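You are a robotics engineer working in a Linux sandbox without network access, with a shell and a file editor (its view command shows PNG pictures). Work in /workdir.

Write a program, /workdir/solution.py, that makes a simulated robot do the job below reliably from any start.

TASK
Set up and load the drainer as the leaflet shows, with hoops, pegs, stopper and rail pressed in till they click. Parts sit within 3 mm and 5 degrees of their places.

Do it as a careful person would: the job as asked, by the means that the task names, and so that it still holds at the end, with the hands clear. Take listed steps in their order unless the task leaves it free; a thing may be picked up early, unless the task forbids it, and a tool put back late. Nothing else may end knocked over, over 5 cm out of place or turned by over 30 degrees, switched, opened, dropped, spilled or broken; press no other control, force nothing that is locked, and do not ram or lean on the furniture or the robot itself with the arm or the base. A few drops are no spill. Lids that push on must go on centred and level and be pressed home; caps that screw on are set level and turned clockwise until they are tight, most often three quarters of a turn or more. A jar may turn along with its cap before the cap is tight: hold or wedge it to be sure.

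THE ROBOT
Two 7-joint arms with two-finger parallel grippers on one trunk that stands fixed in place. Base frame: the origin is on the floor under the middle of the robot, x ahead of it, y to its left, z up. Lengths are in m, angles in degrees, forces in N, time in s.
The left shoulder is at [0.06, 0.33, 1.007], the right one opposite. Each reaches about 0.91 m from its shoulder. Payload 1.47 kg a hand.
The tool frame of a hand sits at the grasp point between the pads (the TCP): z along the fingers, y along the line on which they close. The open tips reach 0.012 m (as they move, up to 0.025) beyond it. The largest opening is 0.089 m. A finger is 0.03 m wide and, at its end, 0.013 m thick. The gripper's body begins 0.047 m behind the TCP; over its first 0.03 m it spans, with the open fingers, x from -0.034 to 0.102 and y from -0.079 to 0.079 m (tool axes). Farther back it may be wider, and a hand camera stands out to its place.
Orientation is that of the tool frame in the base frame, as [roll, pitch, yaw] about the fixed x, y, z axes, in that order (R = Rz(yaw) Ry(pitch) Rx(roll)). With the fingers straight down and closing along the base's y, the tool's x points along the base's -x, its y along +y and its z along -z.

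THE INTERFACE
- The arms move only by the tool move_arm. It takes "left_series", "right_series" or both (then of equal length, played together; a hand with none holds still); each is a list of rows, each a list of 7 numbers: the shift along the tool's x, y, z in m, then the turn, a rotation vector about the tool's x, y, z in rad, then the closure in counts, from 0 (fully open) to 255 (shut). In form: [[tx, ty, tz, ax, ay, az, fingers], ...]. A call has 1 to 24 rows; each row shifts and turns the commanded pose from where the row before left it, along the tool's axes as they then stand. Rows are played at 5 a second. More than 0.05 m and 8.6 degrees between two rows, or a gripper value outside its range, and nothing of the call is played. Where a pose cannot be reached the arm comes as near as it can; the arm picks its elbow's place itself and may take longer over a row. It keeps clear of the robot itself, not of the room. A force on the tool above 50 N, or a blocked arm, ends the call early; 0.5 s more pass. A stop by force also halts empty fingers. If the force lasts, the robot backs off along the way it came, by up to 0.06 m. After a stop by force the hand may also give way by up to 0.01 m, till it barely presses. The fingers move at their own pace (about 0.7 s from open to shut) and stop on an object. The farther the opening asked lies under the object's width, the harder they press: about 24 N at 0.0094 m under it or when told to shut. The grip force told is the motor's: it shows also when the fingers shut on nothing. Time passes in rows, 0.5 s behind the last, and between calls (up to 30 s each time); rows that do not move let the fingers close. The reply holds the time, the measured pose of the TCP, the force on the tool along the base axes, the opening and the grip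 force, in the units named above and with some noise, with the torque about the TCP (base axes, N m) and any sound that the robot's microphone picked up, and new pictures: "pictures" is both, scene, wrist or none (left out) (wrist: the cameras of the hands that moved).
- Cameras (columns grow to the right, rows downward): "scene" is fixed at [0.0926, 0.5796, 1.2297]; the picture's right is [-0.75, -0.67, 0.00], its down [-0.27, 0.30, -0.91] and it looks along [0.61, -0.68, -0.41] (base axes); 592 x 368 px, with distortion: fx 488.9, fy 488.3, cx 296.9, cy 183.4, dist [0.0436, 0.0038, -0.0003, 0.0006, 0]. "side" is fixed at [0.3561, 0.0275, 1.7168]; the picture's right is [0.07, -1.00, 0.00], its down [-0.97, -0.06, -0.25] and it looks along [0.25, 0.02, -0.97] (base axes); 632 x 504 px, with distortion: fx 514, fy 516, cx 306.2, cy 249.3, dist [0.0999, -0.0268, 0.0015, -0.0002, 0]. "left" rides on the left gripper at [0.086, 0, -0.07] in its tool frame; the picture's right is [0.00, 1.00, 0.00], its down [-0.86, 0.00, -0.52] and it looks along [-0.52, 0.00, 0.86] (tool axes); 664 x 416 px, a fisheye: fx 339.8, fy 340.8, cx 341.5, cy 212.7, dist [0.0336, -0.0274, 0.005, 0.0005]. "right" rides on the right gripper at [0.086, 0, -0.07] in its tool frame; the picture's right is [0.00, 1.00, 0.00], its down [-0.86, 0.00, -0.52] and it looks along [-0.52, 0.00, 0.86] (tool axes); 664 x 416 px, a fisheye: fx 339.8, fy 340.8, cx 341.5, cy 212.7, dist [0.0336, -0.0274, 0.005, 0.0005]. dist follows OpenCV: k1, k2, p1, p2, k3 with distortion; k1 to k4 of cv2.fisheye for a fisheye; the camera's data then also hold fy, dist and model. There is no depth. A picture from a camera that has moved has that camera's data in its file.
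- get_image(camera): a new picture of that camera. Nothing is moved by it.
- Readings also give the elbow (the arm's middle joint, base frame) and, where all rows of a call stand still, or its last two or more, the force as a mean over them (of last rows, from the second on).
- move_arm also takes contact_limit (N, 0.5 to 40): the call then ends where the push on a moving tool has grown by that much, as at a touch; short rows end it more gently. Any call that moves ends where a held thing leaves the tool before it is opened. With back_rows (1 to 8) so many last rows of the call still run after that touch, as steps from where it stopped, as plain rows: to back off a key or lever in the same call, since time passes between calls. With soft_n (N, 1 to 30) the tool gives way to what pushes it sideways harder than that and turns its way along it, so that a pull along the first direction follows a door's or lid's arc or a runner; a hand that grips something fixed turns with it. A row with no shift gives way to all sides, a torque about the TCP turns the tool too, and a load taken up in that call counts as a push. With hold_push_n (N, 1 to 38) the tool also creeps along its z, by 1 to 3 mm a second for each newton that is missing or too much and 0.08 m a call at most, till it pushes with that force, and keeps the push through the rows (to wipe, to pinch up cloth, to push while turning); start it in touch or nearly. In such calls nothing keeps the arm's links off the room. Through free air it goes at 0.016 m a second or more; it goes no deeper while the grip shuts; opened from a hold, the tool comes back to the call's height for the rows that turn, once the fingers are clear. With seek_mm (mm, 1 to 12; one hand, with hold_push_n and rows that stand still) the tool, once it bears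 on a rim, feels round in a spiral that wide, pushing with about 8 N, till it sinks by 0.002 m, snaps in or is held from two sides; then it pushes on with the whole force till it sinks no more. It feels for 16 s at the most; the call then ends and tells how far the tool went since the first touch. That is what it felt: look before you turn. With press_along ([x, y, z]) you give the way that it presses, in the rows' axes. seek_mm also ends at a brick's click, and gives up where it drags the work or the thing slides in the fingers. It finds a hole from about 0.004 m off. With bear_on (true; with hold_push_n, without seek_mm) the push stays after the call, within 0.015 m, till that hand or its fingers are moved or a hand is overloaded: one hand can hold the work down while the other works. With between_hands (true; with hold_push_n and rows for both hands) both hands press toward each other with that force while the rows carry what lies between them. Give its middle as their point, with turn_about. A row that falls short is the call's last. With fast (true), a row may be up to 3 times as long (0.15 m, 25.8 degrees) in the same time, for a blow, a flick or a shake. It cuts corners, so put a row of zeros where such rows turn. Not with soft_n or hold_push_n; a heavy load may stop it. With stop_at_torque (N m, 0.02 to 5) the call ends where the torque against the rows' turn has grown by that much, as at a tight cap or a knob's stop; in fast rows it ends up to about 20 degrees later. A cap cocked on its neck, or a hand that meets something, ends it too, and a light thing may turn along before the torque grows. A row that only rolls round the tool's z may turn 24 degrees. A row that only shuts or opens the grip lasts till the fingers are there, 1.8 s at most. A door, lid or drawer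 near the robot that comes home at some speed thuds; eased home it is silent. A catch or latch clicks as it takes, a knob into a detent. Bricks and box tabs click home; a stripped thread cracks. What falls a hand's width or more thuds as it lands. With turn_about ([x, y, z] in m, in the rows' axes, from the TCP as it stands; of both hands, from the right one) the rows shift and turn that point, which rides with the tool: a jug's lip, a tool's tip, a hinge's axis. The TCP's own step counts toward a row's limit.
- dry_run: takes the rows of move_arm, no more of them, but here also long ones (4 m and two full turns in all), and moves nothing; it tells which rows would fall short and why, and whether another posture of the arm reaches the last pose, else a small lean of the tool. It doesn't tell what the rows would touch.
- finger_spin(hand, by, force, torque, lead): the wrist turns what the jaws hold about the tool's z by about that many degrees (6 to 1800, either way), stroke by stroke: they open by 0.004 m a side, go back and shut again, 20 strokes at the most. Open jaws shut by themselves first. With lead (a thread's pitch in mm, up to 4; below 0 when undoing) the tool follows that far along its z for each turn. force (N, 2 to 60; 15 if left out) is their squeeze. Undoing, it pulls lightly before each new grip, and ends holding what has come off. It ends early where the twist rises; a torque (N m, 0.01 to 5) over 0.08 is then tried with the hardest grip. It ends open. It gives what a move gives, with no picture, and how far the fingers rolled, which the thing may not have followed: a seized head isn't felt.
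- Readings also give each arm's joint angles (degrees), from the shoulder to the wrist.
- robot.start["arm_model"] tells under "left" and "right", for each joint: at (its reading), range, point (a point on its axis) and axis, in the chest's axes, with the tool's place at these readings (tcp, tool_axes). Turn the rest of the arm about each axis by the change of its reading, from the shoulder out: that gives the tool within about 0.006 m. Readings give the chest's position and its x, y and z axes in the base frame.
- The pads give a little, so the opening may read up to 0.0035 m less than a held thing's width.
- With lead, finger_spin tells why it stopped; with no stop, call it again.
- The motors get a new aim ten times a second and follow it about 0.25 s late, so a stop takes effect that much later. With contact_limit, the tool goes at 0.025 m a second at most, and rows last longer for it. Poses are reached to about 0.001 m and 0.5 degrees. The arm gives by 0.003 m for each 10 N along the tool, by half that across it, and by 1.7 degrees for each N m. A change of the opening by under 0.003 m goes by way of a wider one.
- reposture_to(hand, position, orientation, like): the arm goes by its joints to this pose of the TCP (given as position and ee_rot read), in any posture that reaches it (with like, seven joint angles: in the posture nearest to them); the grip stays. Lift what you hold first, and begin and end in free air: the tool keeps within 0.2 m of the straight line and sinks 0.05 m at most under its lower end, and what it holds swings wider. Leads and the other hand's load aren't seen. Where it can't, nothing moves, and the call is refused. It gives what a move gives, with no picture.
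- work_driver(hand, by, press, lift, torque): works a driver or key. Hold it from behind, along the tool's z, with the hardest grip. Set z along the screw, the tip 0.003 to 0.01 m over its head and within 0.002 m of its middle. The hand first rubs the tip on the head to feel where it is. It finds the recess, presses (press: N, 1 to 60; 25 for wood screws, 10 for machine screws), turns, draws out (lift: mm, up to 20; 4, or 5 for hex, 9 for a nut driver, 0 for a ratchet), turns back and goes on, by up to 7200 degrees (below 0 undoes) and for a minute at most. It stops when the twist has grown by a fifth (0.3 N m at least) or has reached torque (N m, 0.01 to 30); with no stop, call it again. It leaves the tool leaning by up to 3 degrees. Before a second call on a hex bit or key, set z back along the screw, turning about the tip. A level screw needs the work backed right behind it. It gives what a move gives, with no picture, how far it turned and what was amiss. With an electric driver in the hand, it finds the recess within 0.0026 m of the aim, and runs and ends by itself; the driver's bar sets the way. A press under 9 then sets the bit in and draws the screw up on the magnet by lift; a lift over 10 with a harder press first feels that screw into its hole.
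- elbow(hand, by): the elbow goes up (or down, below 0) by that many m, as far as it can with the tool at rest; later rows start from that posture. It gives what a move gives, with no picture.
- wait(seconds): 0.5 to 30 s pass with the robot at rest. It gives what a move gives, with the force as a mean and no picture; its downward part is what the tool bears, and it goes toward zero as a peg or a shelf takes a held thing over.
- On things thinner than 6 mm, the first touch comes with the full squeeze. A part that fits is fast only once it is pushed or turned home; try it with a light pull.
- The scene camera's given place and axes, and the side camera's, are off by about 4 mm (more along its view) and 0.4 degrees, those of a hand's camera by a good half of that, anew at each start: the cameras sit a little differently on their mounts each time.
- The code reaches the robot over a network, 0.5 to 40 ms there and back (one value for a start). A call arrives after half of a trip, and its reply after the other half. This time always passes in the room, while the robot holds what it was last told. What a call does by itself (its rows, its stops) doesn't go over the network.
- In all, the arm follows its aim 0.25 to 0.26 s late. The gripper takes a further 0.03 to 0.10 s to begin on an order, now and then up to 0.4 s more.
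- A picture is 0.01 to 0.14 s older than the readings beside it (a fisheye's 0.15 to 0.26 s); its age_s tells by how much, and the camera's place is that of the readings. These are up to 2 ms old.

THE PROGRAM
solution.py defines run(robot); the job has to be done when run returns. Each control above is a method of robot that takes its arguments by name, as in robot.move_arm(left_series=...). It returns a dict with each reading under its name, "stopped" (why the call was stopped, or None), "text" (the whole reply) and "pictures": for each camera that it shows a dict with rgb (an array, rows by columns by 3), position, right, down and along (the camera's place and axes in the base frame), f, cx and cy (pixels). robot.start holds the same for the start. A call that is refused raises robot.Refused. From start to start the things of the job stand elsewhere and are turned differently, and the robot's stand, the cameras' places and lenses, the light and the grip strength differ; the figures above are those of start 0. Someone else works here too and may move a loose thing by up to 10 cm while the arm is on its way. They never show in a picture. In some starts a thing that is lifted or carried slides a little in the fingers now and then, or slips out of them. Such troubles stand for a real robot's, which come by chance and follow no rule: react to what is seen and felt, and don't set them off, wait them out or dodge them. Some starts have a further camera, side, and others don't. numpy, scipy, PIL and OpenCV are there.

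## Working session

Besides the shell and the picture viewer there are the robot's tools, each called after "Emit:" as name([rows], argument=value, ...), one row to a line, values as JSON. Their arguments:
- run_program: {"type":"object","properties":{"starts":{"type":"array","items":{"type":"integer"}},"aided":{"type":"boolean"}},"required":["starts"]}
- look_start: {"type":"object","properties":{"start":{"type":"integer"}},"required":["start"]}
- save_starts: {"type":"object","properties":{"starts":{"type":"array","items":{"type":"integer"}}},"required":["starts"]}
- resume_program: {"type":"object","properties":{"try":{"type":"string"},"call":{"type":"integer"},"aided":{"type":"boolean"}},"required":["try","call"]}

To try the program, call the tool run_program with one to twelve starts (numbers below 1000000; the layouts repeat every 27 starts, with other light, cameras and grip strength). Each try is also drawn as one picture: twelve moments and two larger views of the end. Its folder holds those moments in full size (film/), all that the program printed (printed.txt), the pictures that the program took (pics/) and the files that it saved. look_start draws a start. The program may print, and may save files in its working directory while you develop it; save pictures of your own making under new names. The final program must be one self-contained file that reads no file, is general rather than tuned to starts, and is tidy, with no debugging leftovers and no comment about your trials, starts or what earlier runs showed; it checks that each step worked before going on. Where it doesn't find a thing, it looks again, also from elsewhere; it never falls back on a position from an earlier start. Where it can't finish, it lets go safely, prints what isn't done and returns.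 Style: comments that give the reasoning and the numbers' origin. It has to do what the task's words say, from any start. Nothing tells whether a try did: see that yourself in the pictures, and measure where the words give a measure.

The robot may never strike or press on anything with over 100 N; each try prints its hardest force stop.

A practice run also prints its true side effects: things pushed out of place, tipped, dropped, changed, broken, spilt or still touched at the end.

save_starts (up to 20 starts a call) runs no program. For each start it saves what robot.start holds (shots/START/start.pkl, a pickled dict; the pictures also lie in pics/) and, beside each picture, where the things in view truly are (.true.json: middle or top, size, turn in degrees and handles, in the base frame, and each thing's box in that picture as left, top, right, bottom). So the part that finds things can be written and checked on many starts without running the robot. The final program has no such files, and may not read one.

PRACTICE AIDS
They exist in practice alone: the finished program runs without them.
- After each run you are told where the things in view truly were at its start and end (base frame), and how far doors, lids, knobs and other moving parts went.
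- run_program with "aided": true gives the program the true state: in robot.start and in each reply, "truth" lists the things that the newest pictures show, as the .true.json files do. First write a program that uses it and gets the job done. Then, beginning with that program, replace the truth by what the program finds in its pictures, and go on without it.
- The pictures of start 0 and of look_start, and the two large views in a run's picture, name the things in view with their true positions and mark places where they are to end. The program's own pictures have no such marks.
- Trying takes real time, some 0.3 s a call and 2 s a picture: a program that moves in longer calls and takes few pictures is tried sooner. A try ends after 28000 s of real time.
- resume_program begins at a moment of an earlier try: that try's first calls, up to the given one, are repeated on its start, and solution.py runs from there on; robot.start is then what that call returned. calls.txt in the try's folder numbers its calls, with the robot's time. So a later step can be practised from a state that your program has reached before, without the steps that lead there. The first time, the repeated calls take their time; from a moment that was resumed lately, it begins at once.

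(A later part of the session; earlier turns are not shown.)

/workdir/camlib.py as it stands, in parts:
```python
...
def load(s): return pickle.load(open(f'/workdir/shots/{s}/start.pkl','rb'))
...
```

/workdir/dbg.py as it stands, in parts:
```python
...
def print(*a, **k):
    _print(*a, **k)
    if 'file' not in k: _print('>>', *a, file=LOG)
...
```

```bash
cd /workdir; cat x6.py; cat mk.py; for r in runs/03[2-6]*; do echo $r; grep -E " c18 " $r/log.txt | cut -c1-150 | awk '{print "   ", $0}' | head -30; done 2>/dev/null | cut -c1-140 | head -120
```

```text
def truth_of(job,*names):
    return [(t['name'][-5:],np.round(np.array(t['centre'])*1e3).astype(int).tolist(),t.get('tilt')) for t in (job.robot.truth or []) if t['name'] in names]
def FT(job,arm,axes,n=4):
    arm.command(np.zeros((n,6))); r=job.robot.last; s=arm.side
    return 'F%s T%s'%((np.array(r[s+'_contact_force'])@axes).round(1),(np.array(r[s+'_torque'])@axes).round(2))
def left_pick(job,step):
    L,R=job.arms; thing=job.all_of(step.kind)[0]; goal,axes=job.goal_of(step)
    for k in range(4):
        job.arms=[L]; job.other=lambda a:R if a is L else L
        grip=job.plan(thing,goal@step.kind.twins,axes@step.entry[0]); job.arms=[L,R]
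        try:
            if grip and grip.cost<4+k: job.fetch(thing,grip); return job.carry(L,goal@step.kind.twins,axes@step.entry[0])
            job.move_aside(thing,np.array([job.board.pose@at(0.17,-0.03,0)@about(EZ,h)@step.kind.stances[0] for h in (0,-15,15)]))
        except Trouble as e: log('>>',e)
def foot_tool(job):
    seat,axes=job.goal_of(job.steps[0])
    return seat@at(6*MM,0,15.7*MM)@about(EY,25)@DOWN@at(x=7*MM,z=-tip_reach(0))
def foot(job,R,rail):
    tool=foot_tool(job); axes=job.goal_of(job.steps[0])[1]; near=tool@at(z=-0.008)
    d=-(np.cos(np.radians(20))*EZ+np.sin(np.radians(20))*axes[:,0])
    for k in range(5):
        R.feel(near); R.steady(near,np.eye(3)/MM)
        R.play(line(R.aim,shifted(R.aim,0.03*d),2.5*MM),contact_limit=18)
        R.move(line(R.aim,R.aim@at(z=-0.010),0.004))
        if rail in job.fast: break
    log('## foot',k+1,rail in job.fast)
    if rail not in job.fast: raise Enough()

def hang(job,L,step,gap,limit):
    goal,axes=job.goal_of(step); final=L.load.twin_of(goal)@inverse(L.hold); G=axes/(0.35*MM,1*MM,1.2*MM)
    off=lambda:((L.pose-final)[:3,3]@axes*1e3).round(1)
    rail=job.steps[0].part; stage='ok'
    for o in step.entry[1:]@axes.T: L.feel(shifted(final,o+2*MM*EZ))
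    L.steady(shifted(final,16*MM*EZ),G); o0=off()
    if rail not in job.fast: stage='ENTER'
    opt=dict(contact_limit=3) if limit else {}
    L.play(shifted(L.aim,-(o0[2]-gap-0.25)*MM*EZ)[None],**opt); o1=off()
    if stage=='ok' and rail not in job.fast: stage='DESCENT'
    for k in range(3):
        if off()[2]-0.25>gap+0.5: L.play(shifted(L.aim,-(off()[2]-gap-0.25)*MM*EZ)[None])
    o2=off()
    if stage=='ok' and rail not in job.fast: stage='STEP'
    L.let_go(L.width+SPARE_TO_LEAVE)
    if stage=='ok' and rail not in job.fast: stage='RELEASE'
    log('## cup',gap,limit,stage,o0,o1,o2)
    return final
def work(job):
    job.survey(); L,R=job.arms
    while not job.steps[0].part:
        try: job.recover(1); job.do(job.steps[0])
        except Trouble as e: log('>>',e)
    step=job.steps[1]; rail=job.steps[0].part
    goal,axes=job.goal_of(step); X=axes[:,0]
    tool=foot_tool(job); P,S=R.postures(tool); close=shifted(tool@at(z=-0.015),0.02*X+0.01*EZ); out=shifted(close,0.13*X+0.08*EZ)
    def reset(final,h):
        if rail in job.fast: return
        up=shifted(final,h*EZ); away=shifted(final,(h+0.02)*EZ-0.14*X)
        L.move(np.concatenate([line(L.aim,up,0.015),line(up,away)])); R.move(line(R.aim,close))
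        foot(job,R,rail); R.move(line(R.aim,out))
    if job.board.pose[1,3]>0.07:
        left_pick(job,step); cup=L.load
        job.travel(R,out,P[np.argmin(S)]); R.jaws(0)
        for n in range(200):
            job.measure(L,step,[L,R]); hold=L.hold
            final=hang(job,L,step,(0.3,0.8,1.5)[n%3],n%2)
            if rail not in job.fast:
                L.jaws(0.075); L.move(line(L.aim,shifted(final,-7*MM*X),0.004))
            else: L.feel(final)
            L.jaws(0); L.take(cup,hold)
            L.move(line(L.aim,shifted(final,2*MM*EZ),0.004)); L.move(line(L.aim,shifted(final,0.02*EZ),0.006))
            reset(final,0.04); L.move(line(L.aim,shifted(final,step.entry[0]@axes.T)))
    arm=None
    while not arm:
        try: arm=job.pick_up(step)
        except Trouble as e: log('>>',e)
    cup=arm.load; job.carry(arm,goal[None],axes@step.entry[0]); job.measure(arm,step,job.watch(arm)); hang(job,arm,step,0.5,1); job.leave(arm)
    job.holders[cup]=rail; step.part=cup
    if rail not in job.fast: job.reseat(job.steps[0])
    step=job.steps[2]; left_pick(job,step); div=L.load
    for n in range(200):
        job.measure(L,step,job.watch(L,job.goal_of(step)[1][:,1]) if n==0 else [L,R]); hold=L.hold; w=L.width
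        if n==0: seen=R.pose,R.joints
        goal,A=job.goal_of(step); final=div.twin_of(goal)@inverse(hold); Z=A[:,2]
        off=lambda:((L.pose-final)[:3,3]@A*1e3).round(1)
        mode=('drop','light','firm')[n%3]; stage='ok'
        L.feel(shifted(final,87*MM*Z)); L.steady(shifted(final,81*MM*Z),A/(0.6*MM,0.3*MM,1.2*MM)); o0=off()
        hit=L.play(shifted(L.aim,-13*MM*Z)[None],contact_limit=2); o1=off()
        if rail not in job.fast: stage='ENTRY'
        if hit and o1[2]>72: stage='MISS'
        else:
            if mode=='light': L.gripped-=0.003; L.jaws(w-0.0015); log('## light',w,L.width,job.robot.last['left_grasp_force'])
            if mode!='drop':
                hit=L.play(line(L.aim,shifted(L.aim,-(o1[2]-(12 if mode=='light' else 3))*MM*Z),0.03),contact_limit=2)
                if stage=='ok' and rail not in job.fast: stage='DESCENT'
            o2=off(); L.let_go(w+SPARE_TO_LEAVE)
            if stage=='ok' and rail not in job.fast: stage='RELEASE'
        log('## div',mode,stage,hit,o0,o1,off(),'close',L.pose[:3,1].round(1))
        if stage!='MISS':
            job.leave(L)
        else: L.move(line(L.aim,shifted(final,0.11*Z),0.01))
        if rail not in job.fast:
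            L.move(line(L.aim,shifted(L.aim,0.03*EZ-0.14*X))); job.travel(R,close,P[np.argmin(S)]); R.jaws(0); foot(job,R,rail); R.move(line(R.aim,out)); job.travel(R,*seen)
            job.put(cup,job.goal_of(job.steps[1])[0]@at(z=0.085)@about(EY,-1.5)@at(z=-0.085))
        if stage!='MISS':
            L.move(line(L.aim,hover_over(final))); div.pose=job.goal_of(step)[0]
            V=job.look(L,R); job.still_there(cup,V); div.pose=div.twin_of(job.goal_of(step)[0]); log('##',truth_of(job,'cup divider','hooked cutlery cup'))
            final=div.pose@inverse(hold); Z=cup.pose[:3,2]
            L.feel(final@at(z=-0.02)); L.feel(final); L.jaws(0); L.take(div,hold)
            L.move(line(L.aim,shifted(final,0.105*Z),0.015))
            log('## pulled',rail in job.fast)
            if rail not in job.fast:
                L.move(line(L.aim,shifted(L.aim,0.01*EZ-0.14*X))); job.travel(R,close,P[np.argmin(S)]); R.jaws(0); foot(job,R,rail); R.move(line(R.aim,out)); job.travel(R,*seen)
                job.put(cup,job.goal_of(job.steps[1])[0]@at(z=0.085)@about(EY,-1.5)@at(z=-0.085))
        L.move(line(L.aim,shifted(final,0.1*EZ)))
Job.work=work; Job.finish=lambda job:0
import sys,glob,os
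src=''.join(open(f).read() for f in sorted(glob.glob('/workdir/src/[0-9]_*.py')))
if len(sys.argv)>1 and sys.argv[1]=='final': pass
else:
    src+=open('/workdir/dbg.py').read()
    src+='\nONLY=[%s]'%os.environ.get('ONLY','')
    import pickle
    per={tuple(pickle.load(open('/workdir/shots/%s/start.pkl'%p.split(':')[0],'rb'))['left_position']):eval('[%s]'%p.split(':')[1]) for p in os.environ.get('PER','').split()}
    src+='\nPER=%r'%per
    src+='\nLIMIT=%s'%os.environ.get('LIMIT','1500')
    src+='\nRESUME=%r\n'%((('/workdir/runs/'+sys.argv[1],int(sys.argv[2])) if len(sys.argv)>2 else None),)
    if os.environ.get('EXP'): src+=open('/workdir/'+os.environ['EXP']).read()
compile(src,'s','exec'); open('/workdir/solution.py','w').write(src)
runs/032_start5
      #134 t264 r n12 c18 p[ 716.8 -196.5  794.2]  F[ 1 -1  1] w0.0 TOUCH10 heard: snap
runs/033_start10
      #99 t226 r n13 c18 p[716.7 -45.7 794.8]  F[ 0 -1  2] w0.1 TOUCH10 heard: snap
      #104 t232 r n13 c18 p[716.6 -44.7 794.9]  F[-1 -1  1] w0.1 TOUCH10 
      #107 t237 r n13 c18 p[716.3 -45.3 794.9]  F[-1  0  1] w0.1 TOUCH10 
      #112 t243 r n13 c18 p[716.7 -45.2 794.9]  F[ 0 -1  0] w0.1 TOUCH10 
      #116 t248 r n13 c18 p[716.6 -45.7 794.7]  F[0 0 0] w0.1 TOUCH9 
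runs/033_start14
      #97 t205 r n12 c18 p[715.4 -45.1 794.9]  F[-1 -1  2] w0.1 TOUCH9 heard: snap
      #101 t210 r n12 c18 p[715.5 -44.6 795.1]  F[ 1 -1  0] w0.1 TOUCH9 
      #105 t214 r n12 c18 p[716.6 -45.7 794.4]  F[-1 -1  2] w0.1 TOUCH9 
      #109 t219 r n12 c18 p[717.1 -44.8 795.1]  F[0 0 1] w0.1 TOUCH9 
      #112 t223 r n12 c18 p[715.8 -45.2 794.7]  F[ 0 -1  1] w0.1 TOUCH8 
runs/033_start18
      #126 t266 r n12 c18 p[717.1 -96.1 794.9]  F[-2 -1  1] w0.1 TOUCH9 heard: snap
      #131 t271 r n12 c18 p[716.2 -95.4 795.1]  F[ 0 -1  1] w0.1 TOUCH9 
      #137 t278 r n12 c18 p[716.2 -95.7 795. ]  F[ 0 -1  0] w0.1 TOUCH9 
      #140 t282 r n12 c18 p[715.8 -95.2 795.2]  F[ 0 -1  1] w0.1 TOUCH8 
      #144 t287 r n12 c18 p[717.  -95.8 795. ]  F[-1  0  1] w0.1 TOUCH8 
runs/033_start37
      #42 t126 r n12 c18 p[715.3 -24.  876.2]  F[-1 -1 -1] w4.6 TOUCH9 
      #118 t248 r n12 c18 p[715.8 -45.2 794.8]  F[0 0 1] w0.3 TOUCH9 heard: snap
      #124 t255 r n12 c18 p[716.4 -44.5 795.3]  F[ 0 -1  2] w0.3 TOUCH9 
      #128 t260 r n12 c18 p[717.9 -45.1 794.9]  F[-1 -1  0] w0.3 TOUCH8 
      #134 t266 r n12 c18 p[715.9 -45.9 794.7]  F[-1 -2  2] w0.3 TOUCH9 
      #138 t270 r n12 c18 p[716.6 -45.1 795. ]  F[ 0 -1  0] w0.3 TOUCH8 
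runs/034_start10
runs/035_start10
      #173 t292 r n13 c18 p[716.3 -46.3 800.5]  F[-1  0  3] w0.2 TOUCH7 
      #176 t296 r n13 c18 p[720.4 -42.5 798.3]  F[ 0 -1  0] w0.2 TOUCH11 
      #179 t301 r n13 c18 p[716.5 -45.7 794.2]  F[-1  0  1] w0.2 TOUCH10 
      #182 t305 r n13 c18 p[716.5 -44.2 795. ]  F[0 0 0] w0.2 TOUCH10 
      #187 t311 r n13 c18 p[716.6 -44.6 794.8]  F[0 0 0] w0.2 TOUCH10 
runs/035_start14
      #40 t114 r n12 c18 p[712.7 -22.1 879.8]  F[1 0 2] w4.7 TOUCH8 
      #107 t217 r n13 c18 p[717.3 -52.6 805.7]  F[-1 -1  4] w0.1 TOUCH8 
      #111 t222 r n13 c18 p[718.2 -49.5 806.8]  F[-1 -2  0] w0.1 TOUCH7 
      #115 t227 r n13 c18 p[717.8 -49.6 806.5]  F[ 0 -1  1] w0.1 TOUCH6 
      #119 t232 r n13 c18 p[715.9 -49.6 806.8]  F[0 0 1] w0.1 TOUCH6 
      #123 t237 r n13 c18 p[716.4 -49.9 806.5]  F[-1  0  2] w0.1 TOUCH7 
runs/035_start17
runs/035_start18
runs/036_start12
      #256 t574 r n13 c18 p[ 715.8 -148.5  793.8]  F[-1 -2  2] w0.0 TOUCH10 
      #261 t580 r n13 c18 p[ 716.4 -147.3  794.4]  F[ 0 -1  0] w0.0 TOUCH10 heard: snap
      #314 t696 r n13 c18 p[ 715.7 -148.   794. ]  F[-2 -2  3] w0.0 TOUCH10 
      #318 t701 r n13 c18 p[ 716.5 -147.2  794.5]  F[-1 -1  1] w0.0 TOUCH9 heard: snap
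      #423 t934 l n12 c18 p[698.3 104.2 837.5]  F[-1  0  1] w49.9 TOUCH8 
runs/036_start19
      #161 t358 r n12 c18 p[644.3 -82.7 798.4]  F[-1  0  3] w17.6 TOUCH7 
      #169 t388 r n12 c18 p[641.6 -84.5 798.2]  F[-1  3  3] w17.6 TOUCH7 
      #179 t403 r n12 c18 p[640.8 -83.6 798.3]  F[-2 -1  2] w17.6 TOUCH7 
      #187 t417 r n12 c18 p[640.5 -84.3 798.3]  F[-1  0  2] w17.6 TOUCH7 
      #196 t431 r n12 c18 p[639.9 -85.1 798.1]  F[0 0 2] w17.6 TOUCH7 
      #206 t454 r n12 c18 p[638.6 -84.7 798.3]  F[-1  0  2] w17.6 TOUCH6 
      #295 t632 r n12 c18 p[ 713.9 -147.3  795.1]  F[0 0 1] w0.0 TOUCH9 
      #302 t639 r n12 c18 p[ 711.8 -148.   795. ]  F[ 0 -1  2] w0.0 TOUCH9 
      #305 t644 r n12 c18 p[ 712.8 -147.6  794.9]  F[-1 -2  2] w0.0 TOUCH9 
      #309 t648 r n12 c18 p[ 712.6 -147.9  794.9]  F[ 0 -1  3] w0.0 TOUCH9 
runs/036_start22
      #245 t541 r n12 c18 p[ 715.1 -144.2  795.3]  F[ 1 -1  2] w0.0 TOUCH8 
      #250 t547 r n12 c18 p[ 715.5 -144.2  795.2]  F[-1 -1  2] w0.0 TOUCH9 heard: snap
      #348 t816 r n12 c18 p[ 715.  -144.5  794.7]  F[0 0 1] w0.0 TOUCH8 
      #353 t821 r n12 c18 p[ 714.7 -144.5  795. ]  F[-1  0  1] w0.0 TOUCH8 
      #360 t828 r n12 c18 p[ 714.2 -143.7  795.3]  F[-1 -2  1] w0.0 TOUCH9 
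      #364 t833 r n12 c18 p[ 715.  -145.1  794.8]  F[-2 -1  3] w0.0 TOUCH9 
runs/036_start9
      #245 t504 r n13 c18 p[ 717.2 -145.5  794.7]  F[ 0 -1  1] w0.0 TOUCH10 
      #253 t513 r n13 c18 p[ 716.7 -145.2  795.1]  F[-1 -1  1] w0.0 TOUCH10 
      #258 t519 r n13 c18 p[ 716.9 -145.7  794.8]  F[-1 -1  1] w0.0 TOUCH10 heard: snap
      #300 t611 r n13 c18 p[ 716.4 -144.2  795.4]  F[-1  0  1] w0.0 TOUCH10 
      #305 t617 r n13 c18 p[ 716.1 -144.   795.4]  F[-1  0  1] w0.0 TOUCH10 
      #309 t622 r n13 c18 p[ 716.8 -144.7  795.2]  F[ 0 -1  2] w0.0 TOUCH10 
      #313 t627 r n13 c18 p[ 715.4 -143.4  795.6]  F[ 0 -2  1] w0.0 TOUCH9 
      #407 t870 r n12 c18 p[ 716.3 -143.7  795.4]  F[-2 -2  2] w0.0 TOUCH9 
      #411 t875 r n12 c18 p[ 717.4 -144.3  795.1]  F[-1 -1  2] w0.0 TOUCH9 
      #416 t880 r n12 c18 p[ 716.5 -144.2  795.5]  F[0 0 1] w0.0 TOUCH9 
      #422 t886 r n12 c18 p[ 716.3 -143.7  795.5]  F[-1 -1  2] w0.0 TOUCH9 
```

```bash
cd /workdir; R=runs/036_start12; grep -n "fit base\|== step\|>>" $R/log.txt | cut -c1-150 | head -90; sed -n 535,572p $R/log.txt | cut -c1-190
```

```text
25:      fit base w12 match 0.81 n[90, 101, 178, 206, 159, 52, 177, 202, 157, 61] moved [-2.3  0.8 -0.4] 0.0deg err[ 0.2 -0.1  0.6] tilt 0.0/0
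26:      fit base w5 match 0.81 n[90, 101, 178, 206, 159, 52, 177, 202, 157, 62] moved [ 0. -0. -0.] 0.0deg err[ 0.2 -0.1  0.6] tilt 0.0/0
35:== step 0 hoop call 24 t54
51:      fit base match 0.79 tint 0.84 n[223, 141] moved [ 0.2 -0.2 -0.3] 0.0deg err[ 0.4 -0.3  0.3] tilt 0.0/0 cpu 0.4
64:      fit base match 0.81 tint 0.84 n[214, 132] moved [-1.1 -0.4 -0.3] 0.4deg err[0.2 0.5 0.3] tilt 0.0/0 cpu 0.4
67:== step 1 hoop call 44 t132
88:      fit base match 0.78 tint 0.83 n[148, 126] moved [-1.  -1.1  0.1] 0.5deg err[ 0.2 -0.2  0.8] tilt 0.0/0 cpu 0.4
102:      fit base match 0.80 tint 0.83 n[140, 123] moved [-1.  -0.6  0.1] 0.5deg err[0.2 0.3 0.7] tilt 0.0/0 cpu 0.6
105:== step 2 hoop call 70 t184
124:      fit base match 0.78 tint 0.82 n[110, 110] moved [-1.1 -1.2  0.1] 0.4deg err[ 0.2 -0.2  0.8] tilt 0.0/0 cpu 0.4
136:      fit base match 0.81 tint 0.80 n[122, 108] moved [-0.9 -0.9  0. ] 0.5deg err[ 0.3 -0.9  0.6] tilt 0.0/0 cpu 0.3
139:== step 3 peg call 92 t223
157:      fit base match 0.80 tint 0.61 n[192, 87] moved [-0.4 -0.8  0.2] 0.3deg err[ 0.8 -0.9  0.9] tilt 0.0/0 cpu 0.2
168:      fit base match 0.80 tint 0.59 n[167, 89] moved [-0.7 -0.8  0.3] 0.4deg err[0.6 0.1 0.9] tilt 0.0/0 cpu 0.7
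171:== step 4 peg call 112 t266
189:      fit base match 0.79 tint 0.78 n[193, 94] moved [-0.5 -0.9  0.1] 0.3deg err[0.7 0.  0.8] tilt 0.0/0 cpu 0.4
204:      fit base match 0.81 tint 0.79 n[176, 91] moved [-0.4 -0.9  0. ] 0.4deg err[0.8 0.  0.7] tilt 0.0/0 cpu 0.5
207:== step 5 stopper call 136 t307
227:      fit base match 0.77 tint 0.87 n[82, 189] moved [-0.7 -0.9 -0. ] 0.3deg err[ 0.5 -0.   0.6] tilt 0.0/0 cpu 0.5
242:      fit base match 0.80 tint 0.88 n[86, 183] moved [-1.3 -1.6  0. ] 0.4deg err[-0.  -0.7  0.7] tilt 0.0/0 cpu 0.7
245:== step 6 rail call 162 t374
263:      fit base match 0.80 tint 0.69 n[85, 141] moved [0.1 0.2 0. ] 0.0deg err[ 0.1 -0.5  0.7] tilt 0.0/0 cpu 0.2
276:      fit base match 0.81 tint 0.72 n[78, 148] moved [0.2 0.1 0. ] 0.0deg err[ 0.1 -0.5  0.7] tilt 0.0/0 cpu 0.4
279:== step 7 cup call 184 t417
300:      fit base match 0.75 tint 0.46 n[147, 88] moved [ 0.   0.5 -0.3] 0.1deg err[-0.  -0.1  0.4] tilt 0.0/0 cpu 0.4
313:      fit base match 0.76 tint 0.40 n[135, 82] moved [ 0.1  0.5 -0.2] 0.1deg err[ 0.1 -0.1  0.5] tilt 0.0/0 cpu 0.6
318:== step 8 divider call 208 t464
338:      fit base match 0.82 tint 0.31 n[82, 60] moved [0.1 0.4 0. ] 0.1deg err[ 0.  -0.3  0.7] tilt 0.0/0 cpu 0.2
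362:>> divider: the divider has unclicked a part
363:== step 6 rail call 237 t533
379:== step 6 rail call 250 t562
383:      fit base match 0.73 tint 0.00 n[64] moved [-0.2  1.5  0.1] 0.0deg err[-0.2  0.9  0.8] tilt 0.0/0 cpu 0.1
404:      fit base match 0.78 tint 0.69 n[137, 144, 108] moved [0.1 0.3 0.5] 0.0deg err[ 0.1 -0.4  1.1] tilt 0.0/0 cpu 0.9
409:== step 8 divider call 271 t609
429:      fit base match 0.81 tint 0.33 n[85, 64] moved [0.2 0.3 0.1] 0.0deg err[ 0.2 -0.3  0.7] tilt 0.0/0 cpu 0.2
448:>> divider: the divider has unclicked a part
449:== step 6 rail call 297 t660
463:== step 6 rail call 308 t684
466:      fit base match 0.73 tint 0.00 n[64] moved [-0.7  1.2  0.1] 0.3deg err[-0.8  0.5  0.7] tilt 0.0/0 cpu 0.2
487:      fit base match 0.78 tint 0.70 n[135, 143, 107] moved [0.  0.3 0.4] 0.1deg err[-0.  -0.4  1.1] tilt 0.0/0 cpu 0.9
492:== step 8 divider call 328 t730
512:      fit base match 0.82 tint 0.36 n[86, 65] moved [-0.1  0.4 -0. ] 0.1deg err[-0.1 -0.3  0.6] tilt 0.0/0 cpu 0.2
533:      fit base match 0.80 tint 0.42 n[90, 63] moved [0.2 0.4 0. ] 0.1deg err[ 0.2 -0.2  0.7] tilt 0.0/0 cpu 0.3
540:== step 9 saucer call 356 t786
557:      fit base match 0.73 tint 0.52 n[101, 90] moved [ 0.4 -0.7  0.2] 0.1deg err[ 0.3 -1.3  0.8] tilt 0.0/0 cpu 0.3
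568:>> saucer: a part has come unclicked
569:== step 0 hoop call 375 t822
606:== step 0 hoop call 402 t875
613:>> hoop: the hoop has shifted
614:== step 0 hoop call 406 t887
630:      fit base match 0.72 tint 0.66 n[88, 118] moved [ 0.1 -0.   0.2] 0.1deg err[ 0.1 -0.7  0.9] tilt 0.0/0 cpu 0.3
645:      fit base match 0.72 tint 0.66 n[88, 118] moved [-0.6  0.1  0.3] 0.3deg err[-0.6 -0.6  0.9] tilt 0.0/0 cpu 0.4
659:      fit base match 0.76 tint 0.65 n[100, 100] moved [-0.4  0.1  0.1] 0.3deg err[-0.4 -0.6  0.8] tilt 0.0/0 cpu 0.5
662:== step 1 hoop call 436 t952
681:      fit base match 0.72 tint 0.59 n[105, 116] moved [-0.3 -0.2  0.3] 0.4deg err[-0.4 -0.8  1. ] tilt 0.0/0 cpu 0.3
693:      fit base match 0.76 tint 0.61 n[118, 98] moved [-0.1  0.1  0.1] 0.3deg err[-0.1 -0.6  0.8] tilt 0.0/0 cpu 0.5
696:== step 9 saucer call 458 t993
711:      fit base match 0.79 tint 0.62 n[102, 98] moved [ 0.3  0.4 -0. ] 0.4deg err[ 0.3 -0.2  0.6] tilt 0.0/0 cpu 0.4
722:>> saucer: a part has come unclicked
723:== step 0 hoop call 475 t1026
757:== step 0 hoop call 499 t1081
   locate rail True 0.0 mm 0.0 deg
      fit cup match 0.82 tint 0.37 n[38, 35] moved [ 0.5  1.7 -0.6] 0.2deg err[0.  0.5 0. ] tilt 1.5/2 cpu 0.1
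   locate cup True 1.0 mm 1.5 deg
      fit divider match 0.62 tint 0.45 n[13, 7] moved [ 0.1  0.9 -0.2] 0.7deg err[ 0.1  0.2 -0.8] tilt 1.8/2 cpu 0.1
   locate divider True 1.0 mm 0.7 deg
== step 9 saucer call 356 t786
   fetch saucer left cost 0.1 w5+12 z[ 0.25  0.29 -0.92] x[ 0.97 -0.01  0.26]
  #357 t790 l n11  p[691.3 176.7 944.2] e[-2.  -1.1  1.6] F[0 0 1] w34.9  
  #358 t792 l n2  p[691.3 176.5 944.2] e[-2.  -1.3  1.6] F[0 0 0] w16.8  
  #359 t792 l n1  p[691.3 176.5 944.2] e[-2.  -1.3  1.6] F[0 0 0] w16.8  
      fit saucer match 0.89 tint 0.60 n[34] moved [ 1.2  0.8 -0. ] 0.4deg err[1.1 0.  0.3] tilt 89.4/89 cpu 0.1
  #360 t795 l n10 c3.0 p[694.6 178.2 896.7] e[-0.  -0.4 -0.9] F[0 1 1] w16.8  
  #361 t797 l n5 c3.0 p[699.6 184.1 878.5] e[-0.2 -0.6  0.3] F[-1  0  0] w16.8  
  #362 t797 l n1 c3.0 p[700.7 185.4 873.1] e[-0.1 -0.5 -1.4] F[0 0 0] w16.8  
  #363 t798 l n1 c3.0 p[700.7 185.5 874.5] e[-0.1 -0.4  0. ] F[ 0  0 -1] w16.8  
  #364 t800 l n2  p[700.7 185.3 874.4] e[-0.1 -0.6 -0.1] F[ 0  0 -1] w5.1  
  #365 t801 l n3  p[701.  185.8 887. ] e[ 0.2 -0.1  0.5] F[ 0 -1 -1] w5.1  
  #366 t804 l n12  p[685.1  82.3 977.4] e[ 2.1 -0.4  0.2] F[ 0  0 -1] w5.1  
  #367 t806 r n9  p[762.1 -87.3 987.4] e[ 1.3  1.2 -2.5] F[ 0 -1  0] w0.0  
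   watch [ 0.14 -0.24  0.1 ] cpu 0.4
  #368 t807 l n1  p[685.2  82.4 977.3] e[ 2.2 -0.3  0.1] F[-1  0 -1] w5.1  
      fit saucer match 0.69 tint 0.23 n[53, 30] moved [-1.4  0.3  0.9] 0.9deg err[-0.8  0.3  1. ] tilt 89.6/89 cpu 0.6
      fit base match 0.73 tint 0.52 n[101, 90] moved [ 0.4 -0.7  0.2] 0.1deg err[ 0.3 -1.3  0.8] tilt 0.0/0 cpu 0.3
  #369 t809 l n3 c3.0 p[685.4  82.6 963.7] e[ 1.   0.2 -0.6] F[ 0 -1 -2] w5.1  
  #370 t810 l n1 c3.0 p[685.2  82.7 962.2] e[ 0.8  0.3 -0.1] F[ 0  0 -1] w5.1  
   aim saucer True [-0.3  0.4 67.9]
  #371 t815 l n24 c2 p[684.6  82.1 916.3] e[ 0.2 -0.3  0.5] F[ 0  0 -1] w5.1  heard: pop
   suspects [('hoop', array([700.,  73., 800.])), ('hoop', array([699., 103., 800.]))]
  #372 t818 l n13 c2 p[684.4  81.4 894.6]  F[-1  0 -1] w5.1 TOUCH11 
   land saucer True [ 1.1 -0.3  0.2]
  #373 t819 l n2  p[684.7  81.8 894.7] e[0.3 0.4 0.1] F[0 0 0] w12.1  
  #374 t821 l n5  p[678.5  74.3 962.4] e[-0.1  0.1 -0.3] F[0 0 0] w12.1  
  #375 t822 l n1  p[678.7  74.6 962.6] e[ 0.1  0.4 -0.1] F[0 1 0] w12.1  
>> saucer: a part has come unclicked
== step 0 hoop call 375 t822
  #376 t827 r n17  p[ 421.9 -419.7 1046.8] e[ 1.9  0.3 -3.2] F[0 0 0] w0.0  
  #377 t829 l n6  p[676.4  21.9 968.8] e[-0.1  0.6  0.2] F[0 0 0] w12.1  
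  #378 t830 l n1  p[676.4  21.9 969. ] e[-0.1  0.6  0.4] F[0 0 0] w12.1  
```

```bash
cd /workdir; R=runs/036_start19; a=$(grep -n "== step 5" $R/log.txt | head -1 | cut -d: -f1); sed -n "$a,+75p" $R/log.txt | cut -c1-190
```

```text
== step 5 stopper call 142 t315
   fetch stopper right cost 0.7 w18+12 z[ 0.  0. -1.] x[ 1. -0.  0.]
  #143 t322 r n16  p[ 532.3 -222.8  858.9] e[-0.3  0.2 -0.6] F[0 0 0] w88.9  
  #144 t323 r n2  p[ 532.4 -222.8  859. ] e[-0.2  0.2 -0.5] F[-1  0  0] w29.7  
  #145 t324 r n1  p[ 532.4 -222.8  859. ] e[-0.2  0.2 -0.5] F[0 1 1] w29.7  
      fit stopper match 0.83 tint 0.32 n[9] moved [ 0.5 -0.5 -0.1] 0.0deg err[ 0.4 -0.4 -0.8] tilt 0.3/0 cpu 0.1
  #146 t326 r n10 c3.0 p[ 532.6 -223.8  813.6] e[-0.6 -0.2 -0.8] F[0 0 0] w29.7  
  #147 t328 r n5 c3.0 p[ 532.8 -223.9  792.5] e[-0.5 -0.4 -0.9] F[0 0 0] w29.7  
  #148 t329 r n1 c3.0 p[ 532.7 -223.9  789.4] e[-0.6 -0.4  0. ] F[-1  0 -1] w29.7  
  #149 t330 r n2  p[ 532.8 -223.8  789.6] e[-0.5 -0.3  0.2] F[1 0 0] w17.6  
  #150 t331 r n3  p[ 532.4 -224.1  801.2] e[-0.9 -0.6 -0.2] F[1 0 0] w17.6  
  #151 t335 l n17  p[ 420.7  420.2 1051.3] e[0.7 0.2 1.3] F[0 0 0] w20.8  
  #152 t338 r n12  p[646.2 -79.4 823.2] e[-2.5  0.7  0.3] F[0 0 0] w17.6  
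  #153 t343 l reposture_to n0  p[ 419.8  419.5 1050.1]  F[1 0 0] w20.8  
  #154 t347 l n18  p[ 472.4 -110.7  882.8] e[-1.9  0.5 -0.2] F[0 0 0] w20.8  
   watch [-0.27 -0.1   0.1 ] cpu 1.7
  #155 t348 l n1  p[ 472.6 -110.6  883.1] e[-1.7  0.6  0.1] F[0 0 1] w20.8  
      fit stopper match 0.54 tint 0.09 n[4, 12] moved [0.6 0.3 1.2] 11.1deg err[1.2 0.5 0.3] tilt 11.1/1 cpu 0.7
      fit base match 0.66 tint 0.66 n[54, 162] moved [ 0.5 -0.3  0. ] 0.1deg err[ 0.7 -0.3  0.7] tilt 0.0/0 cpu 0.3
  #156 t351 r n6 c3.0 p[642.8 -81.5 809.6] e[-1.1  1.4 -0.5] F[0 2 0] w17.6  
  #157 t352 r n1 c3.0 p[643.7 -83.4 808.3] e[-0.2 -0.5  0.2] F[ 0 -1  0] w17.6  
  #158 t352 r n1 c3.0 p[643.4 -82.9 808.1] e[-0.5 -0.   0. ] F[0 0 0] w17.6  
   aim stopper True [ 0.1 -0.7 11. ]
  #159 t355 r n15 c2.5 p[643.5 -82.9 799.3]  F[0 1 0] w17.6 TOUCH10 
  #160 t356 r n12 c13 p[644.5 -82.6 798.5]  F[-1  0  2] w17.6 TOUCH6 
  #161 t358 r n12 c18 p[644.3 -82.7 798.4]  F[-1  0  3] w17.6 TOUCH7 
   press False
   land stopper False [-0.4  0.6  1.4]
  #162 t359 r n1  p[645.1 -82.7 822.3] e[ 0.8  0.  -1.2] F[ 0 -1  1] w17.6  
  #163 t360 r n2  p[646.7 -78.9 821.8] e[ 0.5  0.1 -1.7] F[ 0 -1  1] w17.6  
   watch [-0.27 -0.1   0.1 ] cpu 0.8
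  #164 t362 l n1  p[ 472.7 -110.5  883.1] e[-1.6  0.7  0.1] F[0 0 0] w20.8  
      fit stopper match 0.54 tint 0.15 n[4, 12] moved [-0.2 -0.1  0. ] 0.7deg err[ 1.2  0.5 -0.2] tilt 12.0/6 cpu 0.7
      fit base match 0.66 tint 0.66 n[55, 163] moved [ 0.3 -0.1 -0.2] 0.2deg err[ 0.5 -0.   0.6] tilt 0.0/0 cpu 0.3
  #165 t365 r n6 c3.0 p[643.5 -83.9 808. ] e[-0.4 -0.3 -2. ] F[0 0 0] w17.6  
   aim stopper True [ 1.2 -0.5 10.9]
  #166 t367 r n15 c2.5 p[643.5 -83.3 801.7]  F[2 3 0] w17.6 TOUCH9 
  #167 t385 r n5 h4 s3 p[641.2 -84.  798.6] e[-2.3 -0.7 -3.1] F[0 2 1] w17.6  
  #168 t386 r n12 c13 p[641.4 -84.3 798.3]  F[-1  3  3] w17.6 TOUCH6 
  #169 t388 r n12 c18 p[641.6 -84.5 798.2]  F[-1  3  3] w17.6 TOUCH7 
   press False
   land stopper False [ 1.5 -2.6  1.1]
  #170 t389 r n1  p[640.4 -88.2 819.8] e[-1.2 -3.7 -2.2] F[1 0 0] w17.6  
  #171 t390 r n2  p[646.4 -81.1 820.3] e[-0.1 -2.3 -1.7] F[0 0 0] w17.6  
   watch [-0.27 -0.09  0.1 ] cpu 0.8
  #172 t392 l n1  p[ 472.6 -110.6  883.1] e[-1.7  0.6  0.1] F[0 0 0] w20.8  
      fit stopper match 0.55 tint 0.09 n[4, 12] moved [-0.6 -0.3  0.1] 1.1deg err[0.3 0.5 0.1] tilt 13.6/11 cpu 0.7
      fit base match 0.64 tint 0.71 n[55, 163] moved [-2.4 -2.3  0.2] 0.6deg err[ 0.8 -0.2  0.9] tilt 0.0/0 cpu 0.3
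  #173 t395 r n7 c3.0 p[640.3 -85.3 810.5] e[-0.6 -1.5  0.3] F[-1  0  0] w17.6  
  #174 t396 r n1 c3.0 p[641.6 -84.7 807.2] e[ 0.7 -0.9 -1. ] F[2 0 0] w17.6  
  #175 t396 r n1 c3.0 p[641.9 -84.4 808. ] e[ 1.  -0.6 -0.2] F[ 0 -1  0] w17.6  
  #176 t397 r n1 c3.0 p[640.6 -84.2 808. ] e[-0.3 -0.4 -0.2] F[ 0 -1  0] w17.6  
   aim stopper True [-0.4 -0.3 10.8]
  #177 t400 r n15 c2.5 p[640.6 -83.7 798.5]  F[-1 -1  1] w17.6 TOUCH11 
  #178 t401 r n12 c13 p[640.7 -83.6 798.4]  F[0 0 2] w17.6 TOUCH5 
  #179 t403 r n12 c18 p[640.8 -83.6 798.3]  F[-2 -1  2] w17.6 TOUCH7 
   press False
   land stopper False [-1.  -0.1  1.1]
  #180 t404 r n1  p[640.4 -83.5 820. ] e[-0.4  0.1 -0.2] F[1 1 0] w17.6  
  #181 t405 r n2  p[646.2 -81.  820. ] e[-0.   0.2 -0.2] F[0 0 0] w17.6  
   watch [-0.27 -0.09  0.1 ] cpu 0.8
  #182 t407 l n1  p[ 472.6 -110.6  883.1] e[-1.7  0.6  0.1] F[0 0 1] w20.8  
      fit stopper match 0.59 tint 0.08 n[4, 12] moved [-0.2 -0.1 -0. ] 1.1deg err[ 1.   0.5 -0.2] tilt 14.9/12 cpu 0.6
      fit base match 0.63 tint 0.69 n[69, 164] moved [0.2 0.3 0.1] 0.0deg err[1.  0.1 1. ] tilt 0.0/0 cpu 0.3
  #183 t410 r n8 c3.0 p[640.6 -84.2 809.6] e[-0.1  0.4 -0.5] F[0 0 0] w17.6  
  #184 t410 r n1 c3.0 p[640.5 -84.4 807.3] e[-0.2  0.2 -0.8] F[0 0 1] w17.6  
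   aim stopper True [-0.  -0.1 10.2]
  #185 t413 r n15 c2.5 p[640.4 -84.3 798.4]  F[-1  1  1] w17.6 TOUCH10 
  #186 t415 r n12 c13 p[640.4 -84.2 798.4]  F[0 0 2] w17.6 TOUCH6 
  #187 t417 r n12 c18 p[640.5 -84.3 798.3]  F[-1  0  2] w17.6 TOUCH7 
   press False
   land stopper False [-0.3 -0.2  1.2]
  #188 t417 r n1  p[639.1 -84.8 818.8] e[-1.4 -0.5 -1.2] F[0 0 0] w17.6  
  #189 t418 r n2  p[646.3 -80.9 819.6] e[ 0.2  0.1 -0.4] F[0 0 0] w17.6  
   watch [-0.27 -0.09  0.11] cpu 0.8
  #190 t420 l n1  p[ 472.7 -110.4  883.1] e[-1.6  0.8  0.1] F[0 0 0] w20.8  
```

```bash
cd /workdir; cat > t35.py <<'E'
import pickle,sys,numpy as np
run=sys.argv[1]
for n in sys.argv[3:]:
    d=pickle.load(open('runs/%s/look%03d.pkl'%(run,int(n)),'rb'))
    print('look',n)
    for t in d['truth']:
        if any(k in t['name'] for k in sys.argv[2].split(',')): print('  ',t['name'],(np.array(t['centre'])*1e3).round(1),{k:v for k,v in t.items() if k not in('name','centre','box','size')})
E
python3 t35.py 036_start12 hoop,saucer,base 368 375; for r in runs/0[12]* runs/03[0-5]*; do [ -f $r/log.txt ] && awk -v r=$r '/== step/{s=$4} s=="saucer" && /heard|aim saucer|land saucer|lower/{print r, $0}' $r/log.txt | cut -c1-150; done | tail -50
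```

```text
look 368
   drainer base [700.  -6. 767.] {'yaw': -90.0, 'tilt': 0, 'foot_top_z': [0.752, 0.782]}
   saucer [701.  88. 916.] {'yaw': -88.0, 'tilt': 89, 'foot_top_z': [0.856, 0.976]}
   saucer [716. 256. 813.] {'yaw': -90.0, 'tilt': 89, 'foot_top_z': [0.753, 0.873]}
   saucer hoop [700.  44. 799.] {'yaw': -89.0, 'tilt': 0, 'foot_top_z': [0.76, 0.838]}
   saucer hoop [699.  74. 799.] {'yaw': -90.0, 'tilt': 0, 'foot_top_z': [0.76, 0.838]}
   saucer hoop [699. 104. 799.] {'yaw': -90.0, 'tilt': 0, 'foot_top_z': [0.76, 0.838]}
look 375
   drainer base [700.  -6. 767.] {'yaw': -90.0, 'tilt': 0, 'foot_top_z': [0.752, 0.782]}
   saucer [699.  90. 833.] {'yaw': -95.0, 'tilt': 87, 'foot_top_z': [0.772, 0.894]}
   saucer [716. 256. 813.] {'yaw': -90.0, 'tilt': 89, 'foot_top_z': [0.753, 0.873]}
   saucer hoop [700.  44. 799.] {'yaw': -89.0, 'tilt': 0, 'foot_top_z': [0.76, 0.838]}
   saucer hoop [699.  74. 799.] {'yaw': -90.0, 'tilt': 0, 'foot_top_z': [0.76, 0.838]}
   saucer hoop [699. 104. 799.] {'yaw': -90.0, 'tilt': 0, 'foot_top_z': [0.76, 0.838]}
runs/031_start16    lower True left -0.8
runs/031_start16    lower True left -1.2
runs/031_start2    lower True left -0.4
runs/031_start2    lower True left 0.1
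runs/031_start2   #193 t430 r n2  p[668.9 108.3 887.9] e[0.7 0.2 0.3] F[1 0 0] w5.1  heard: pop
runs/031_start2    lower True left 0.8
```

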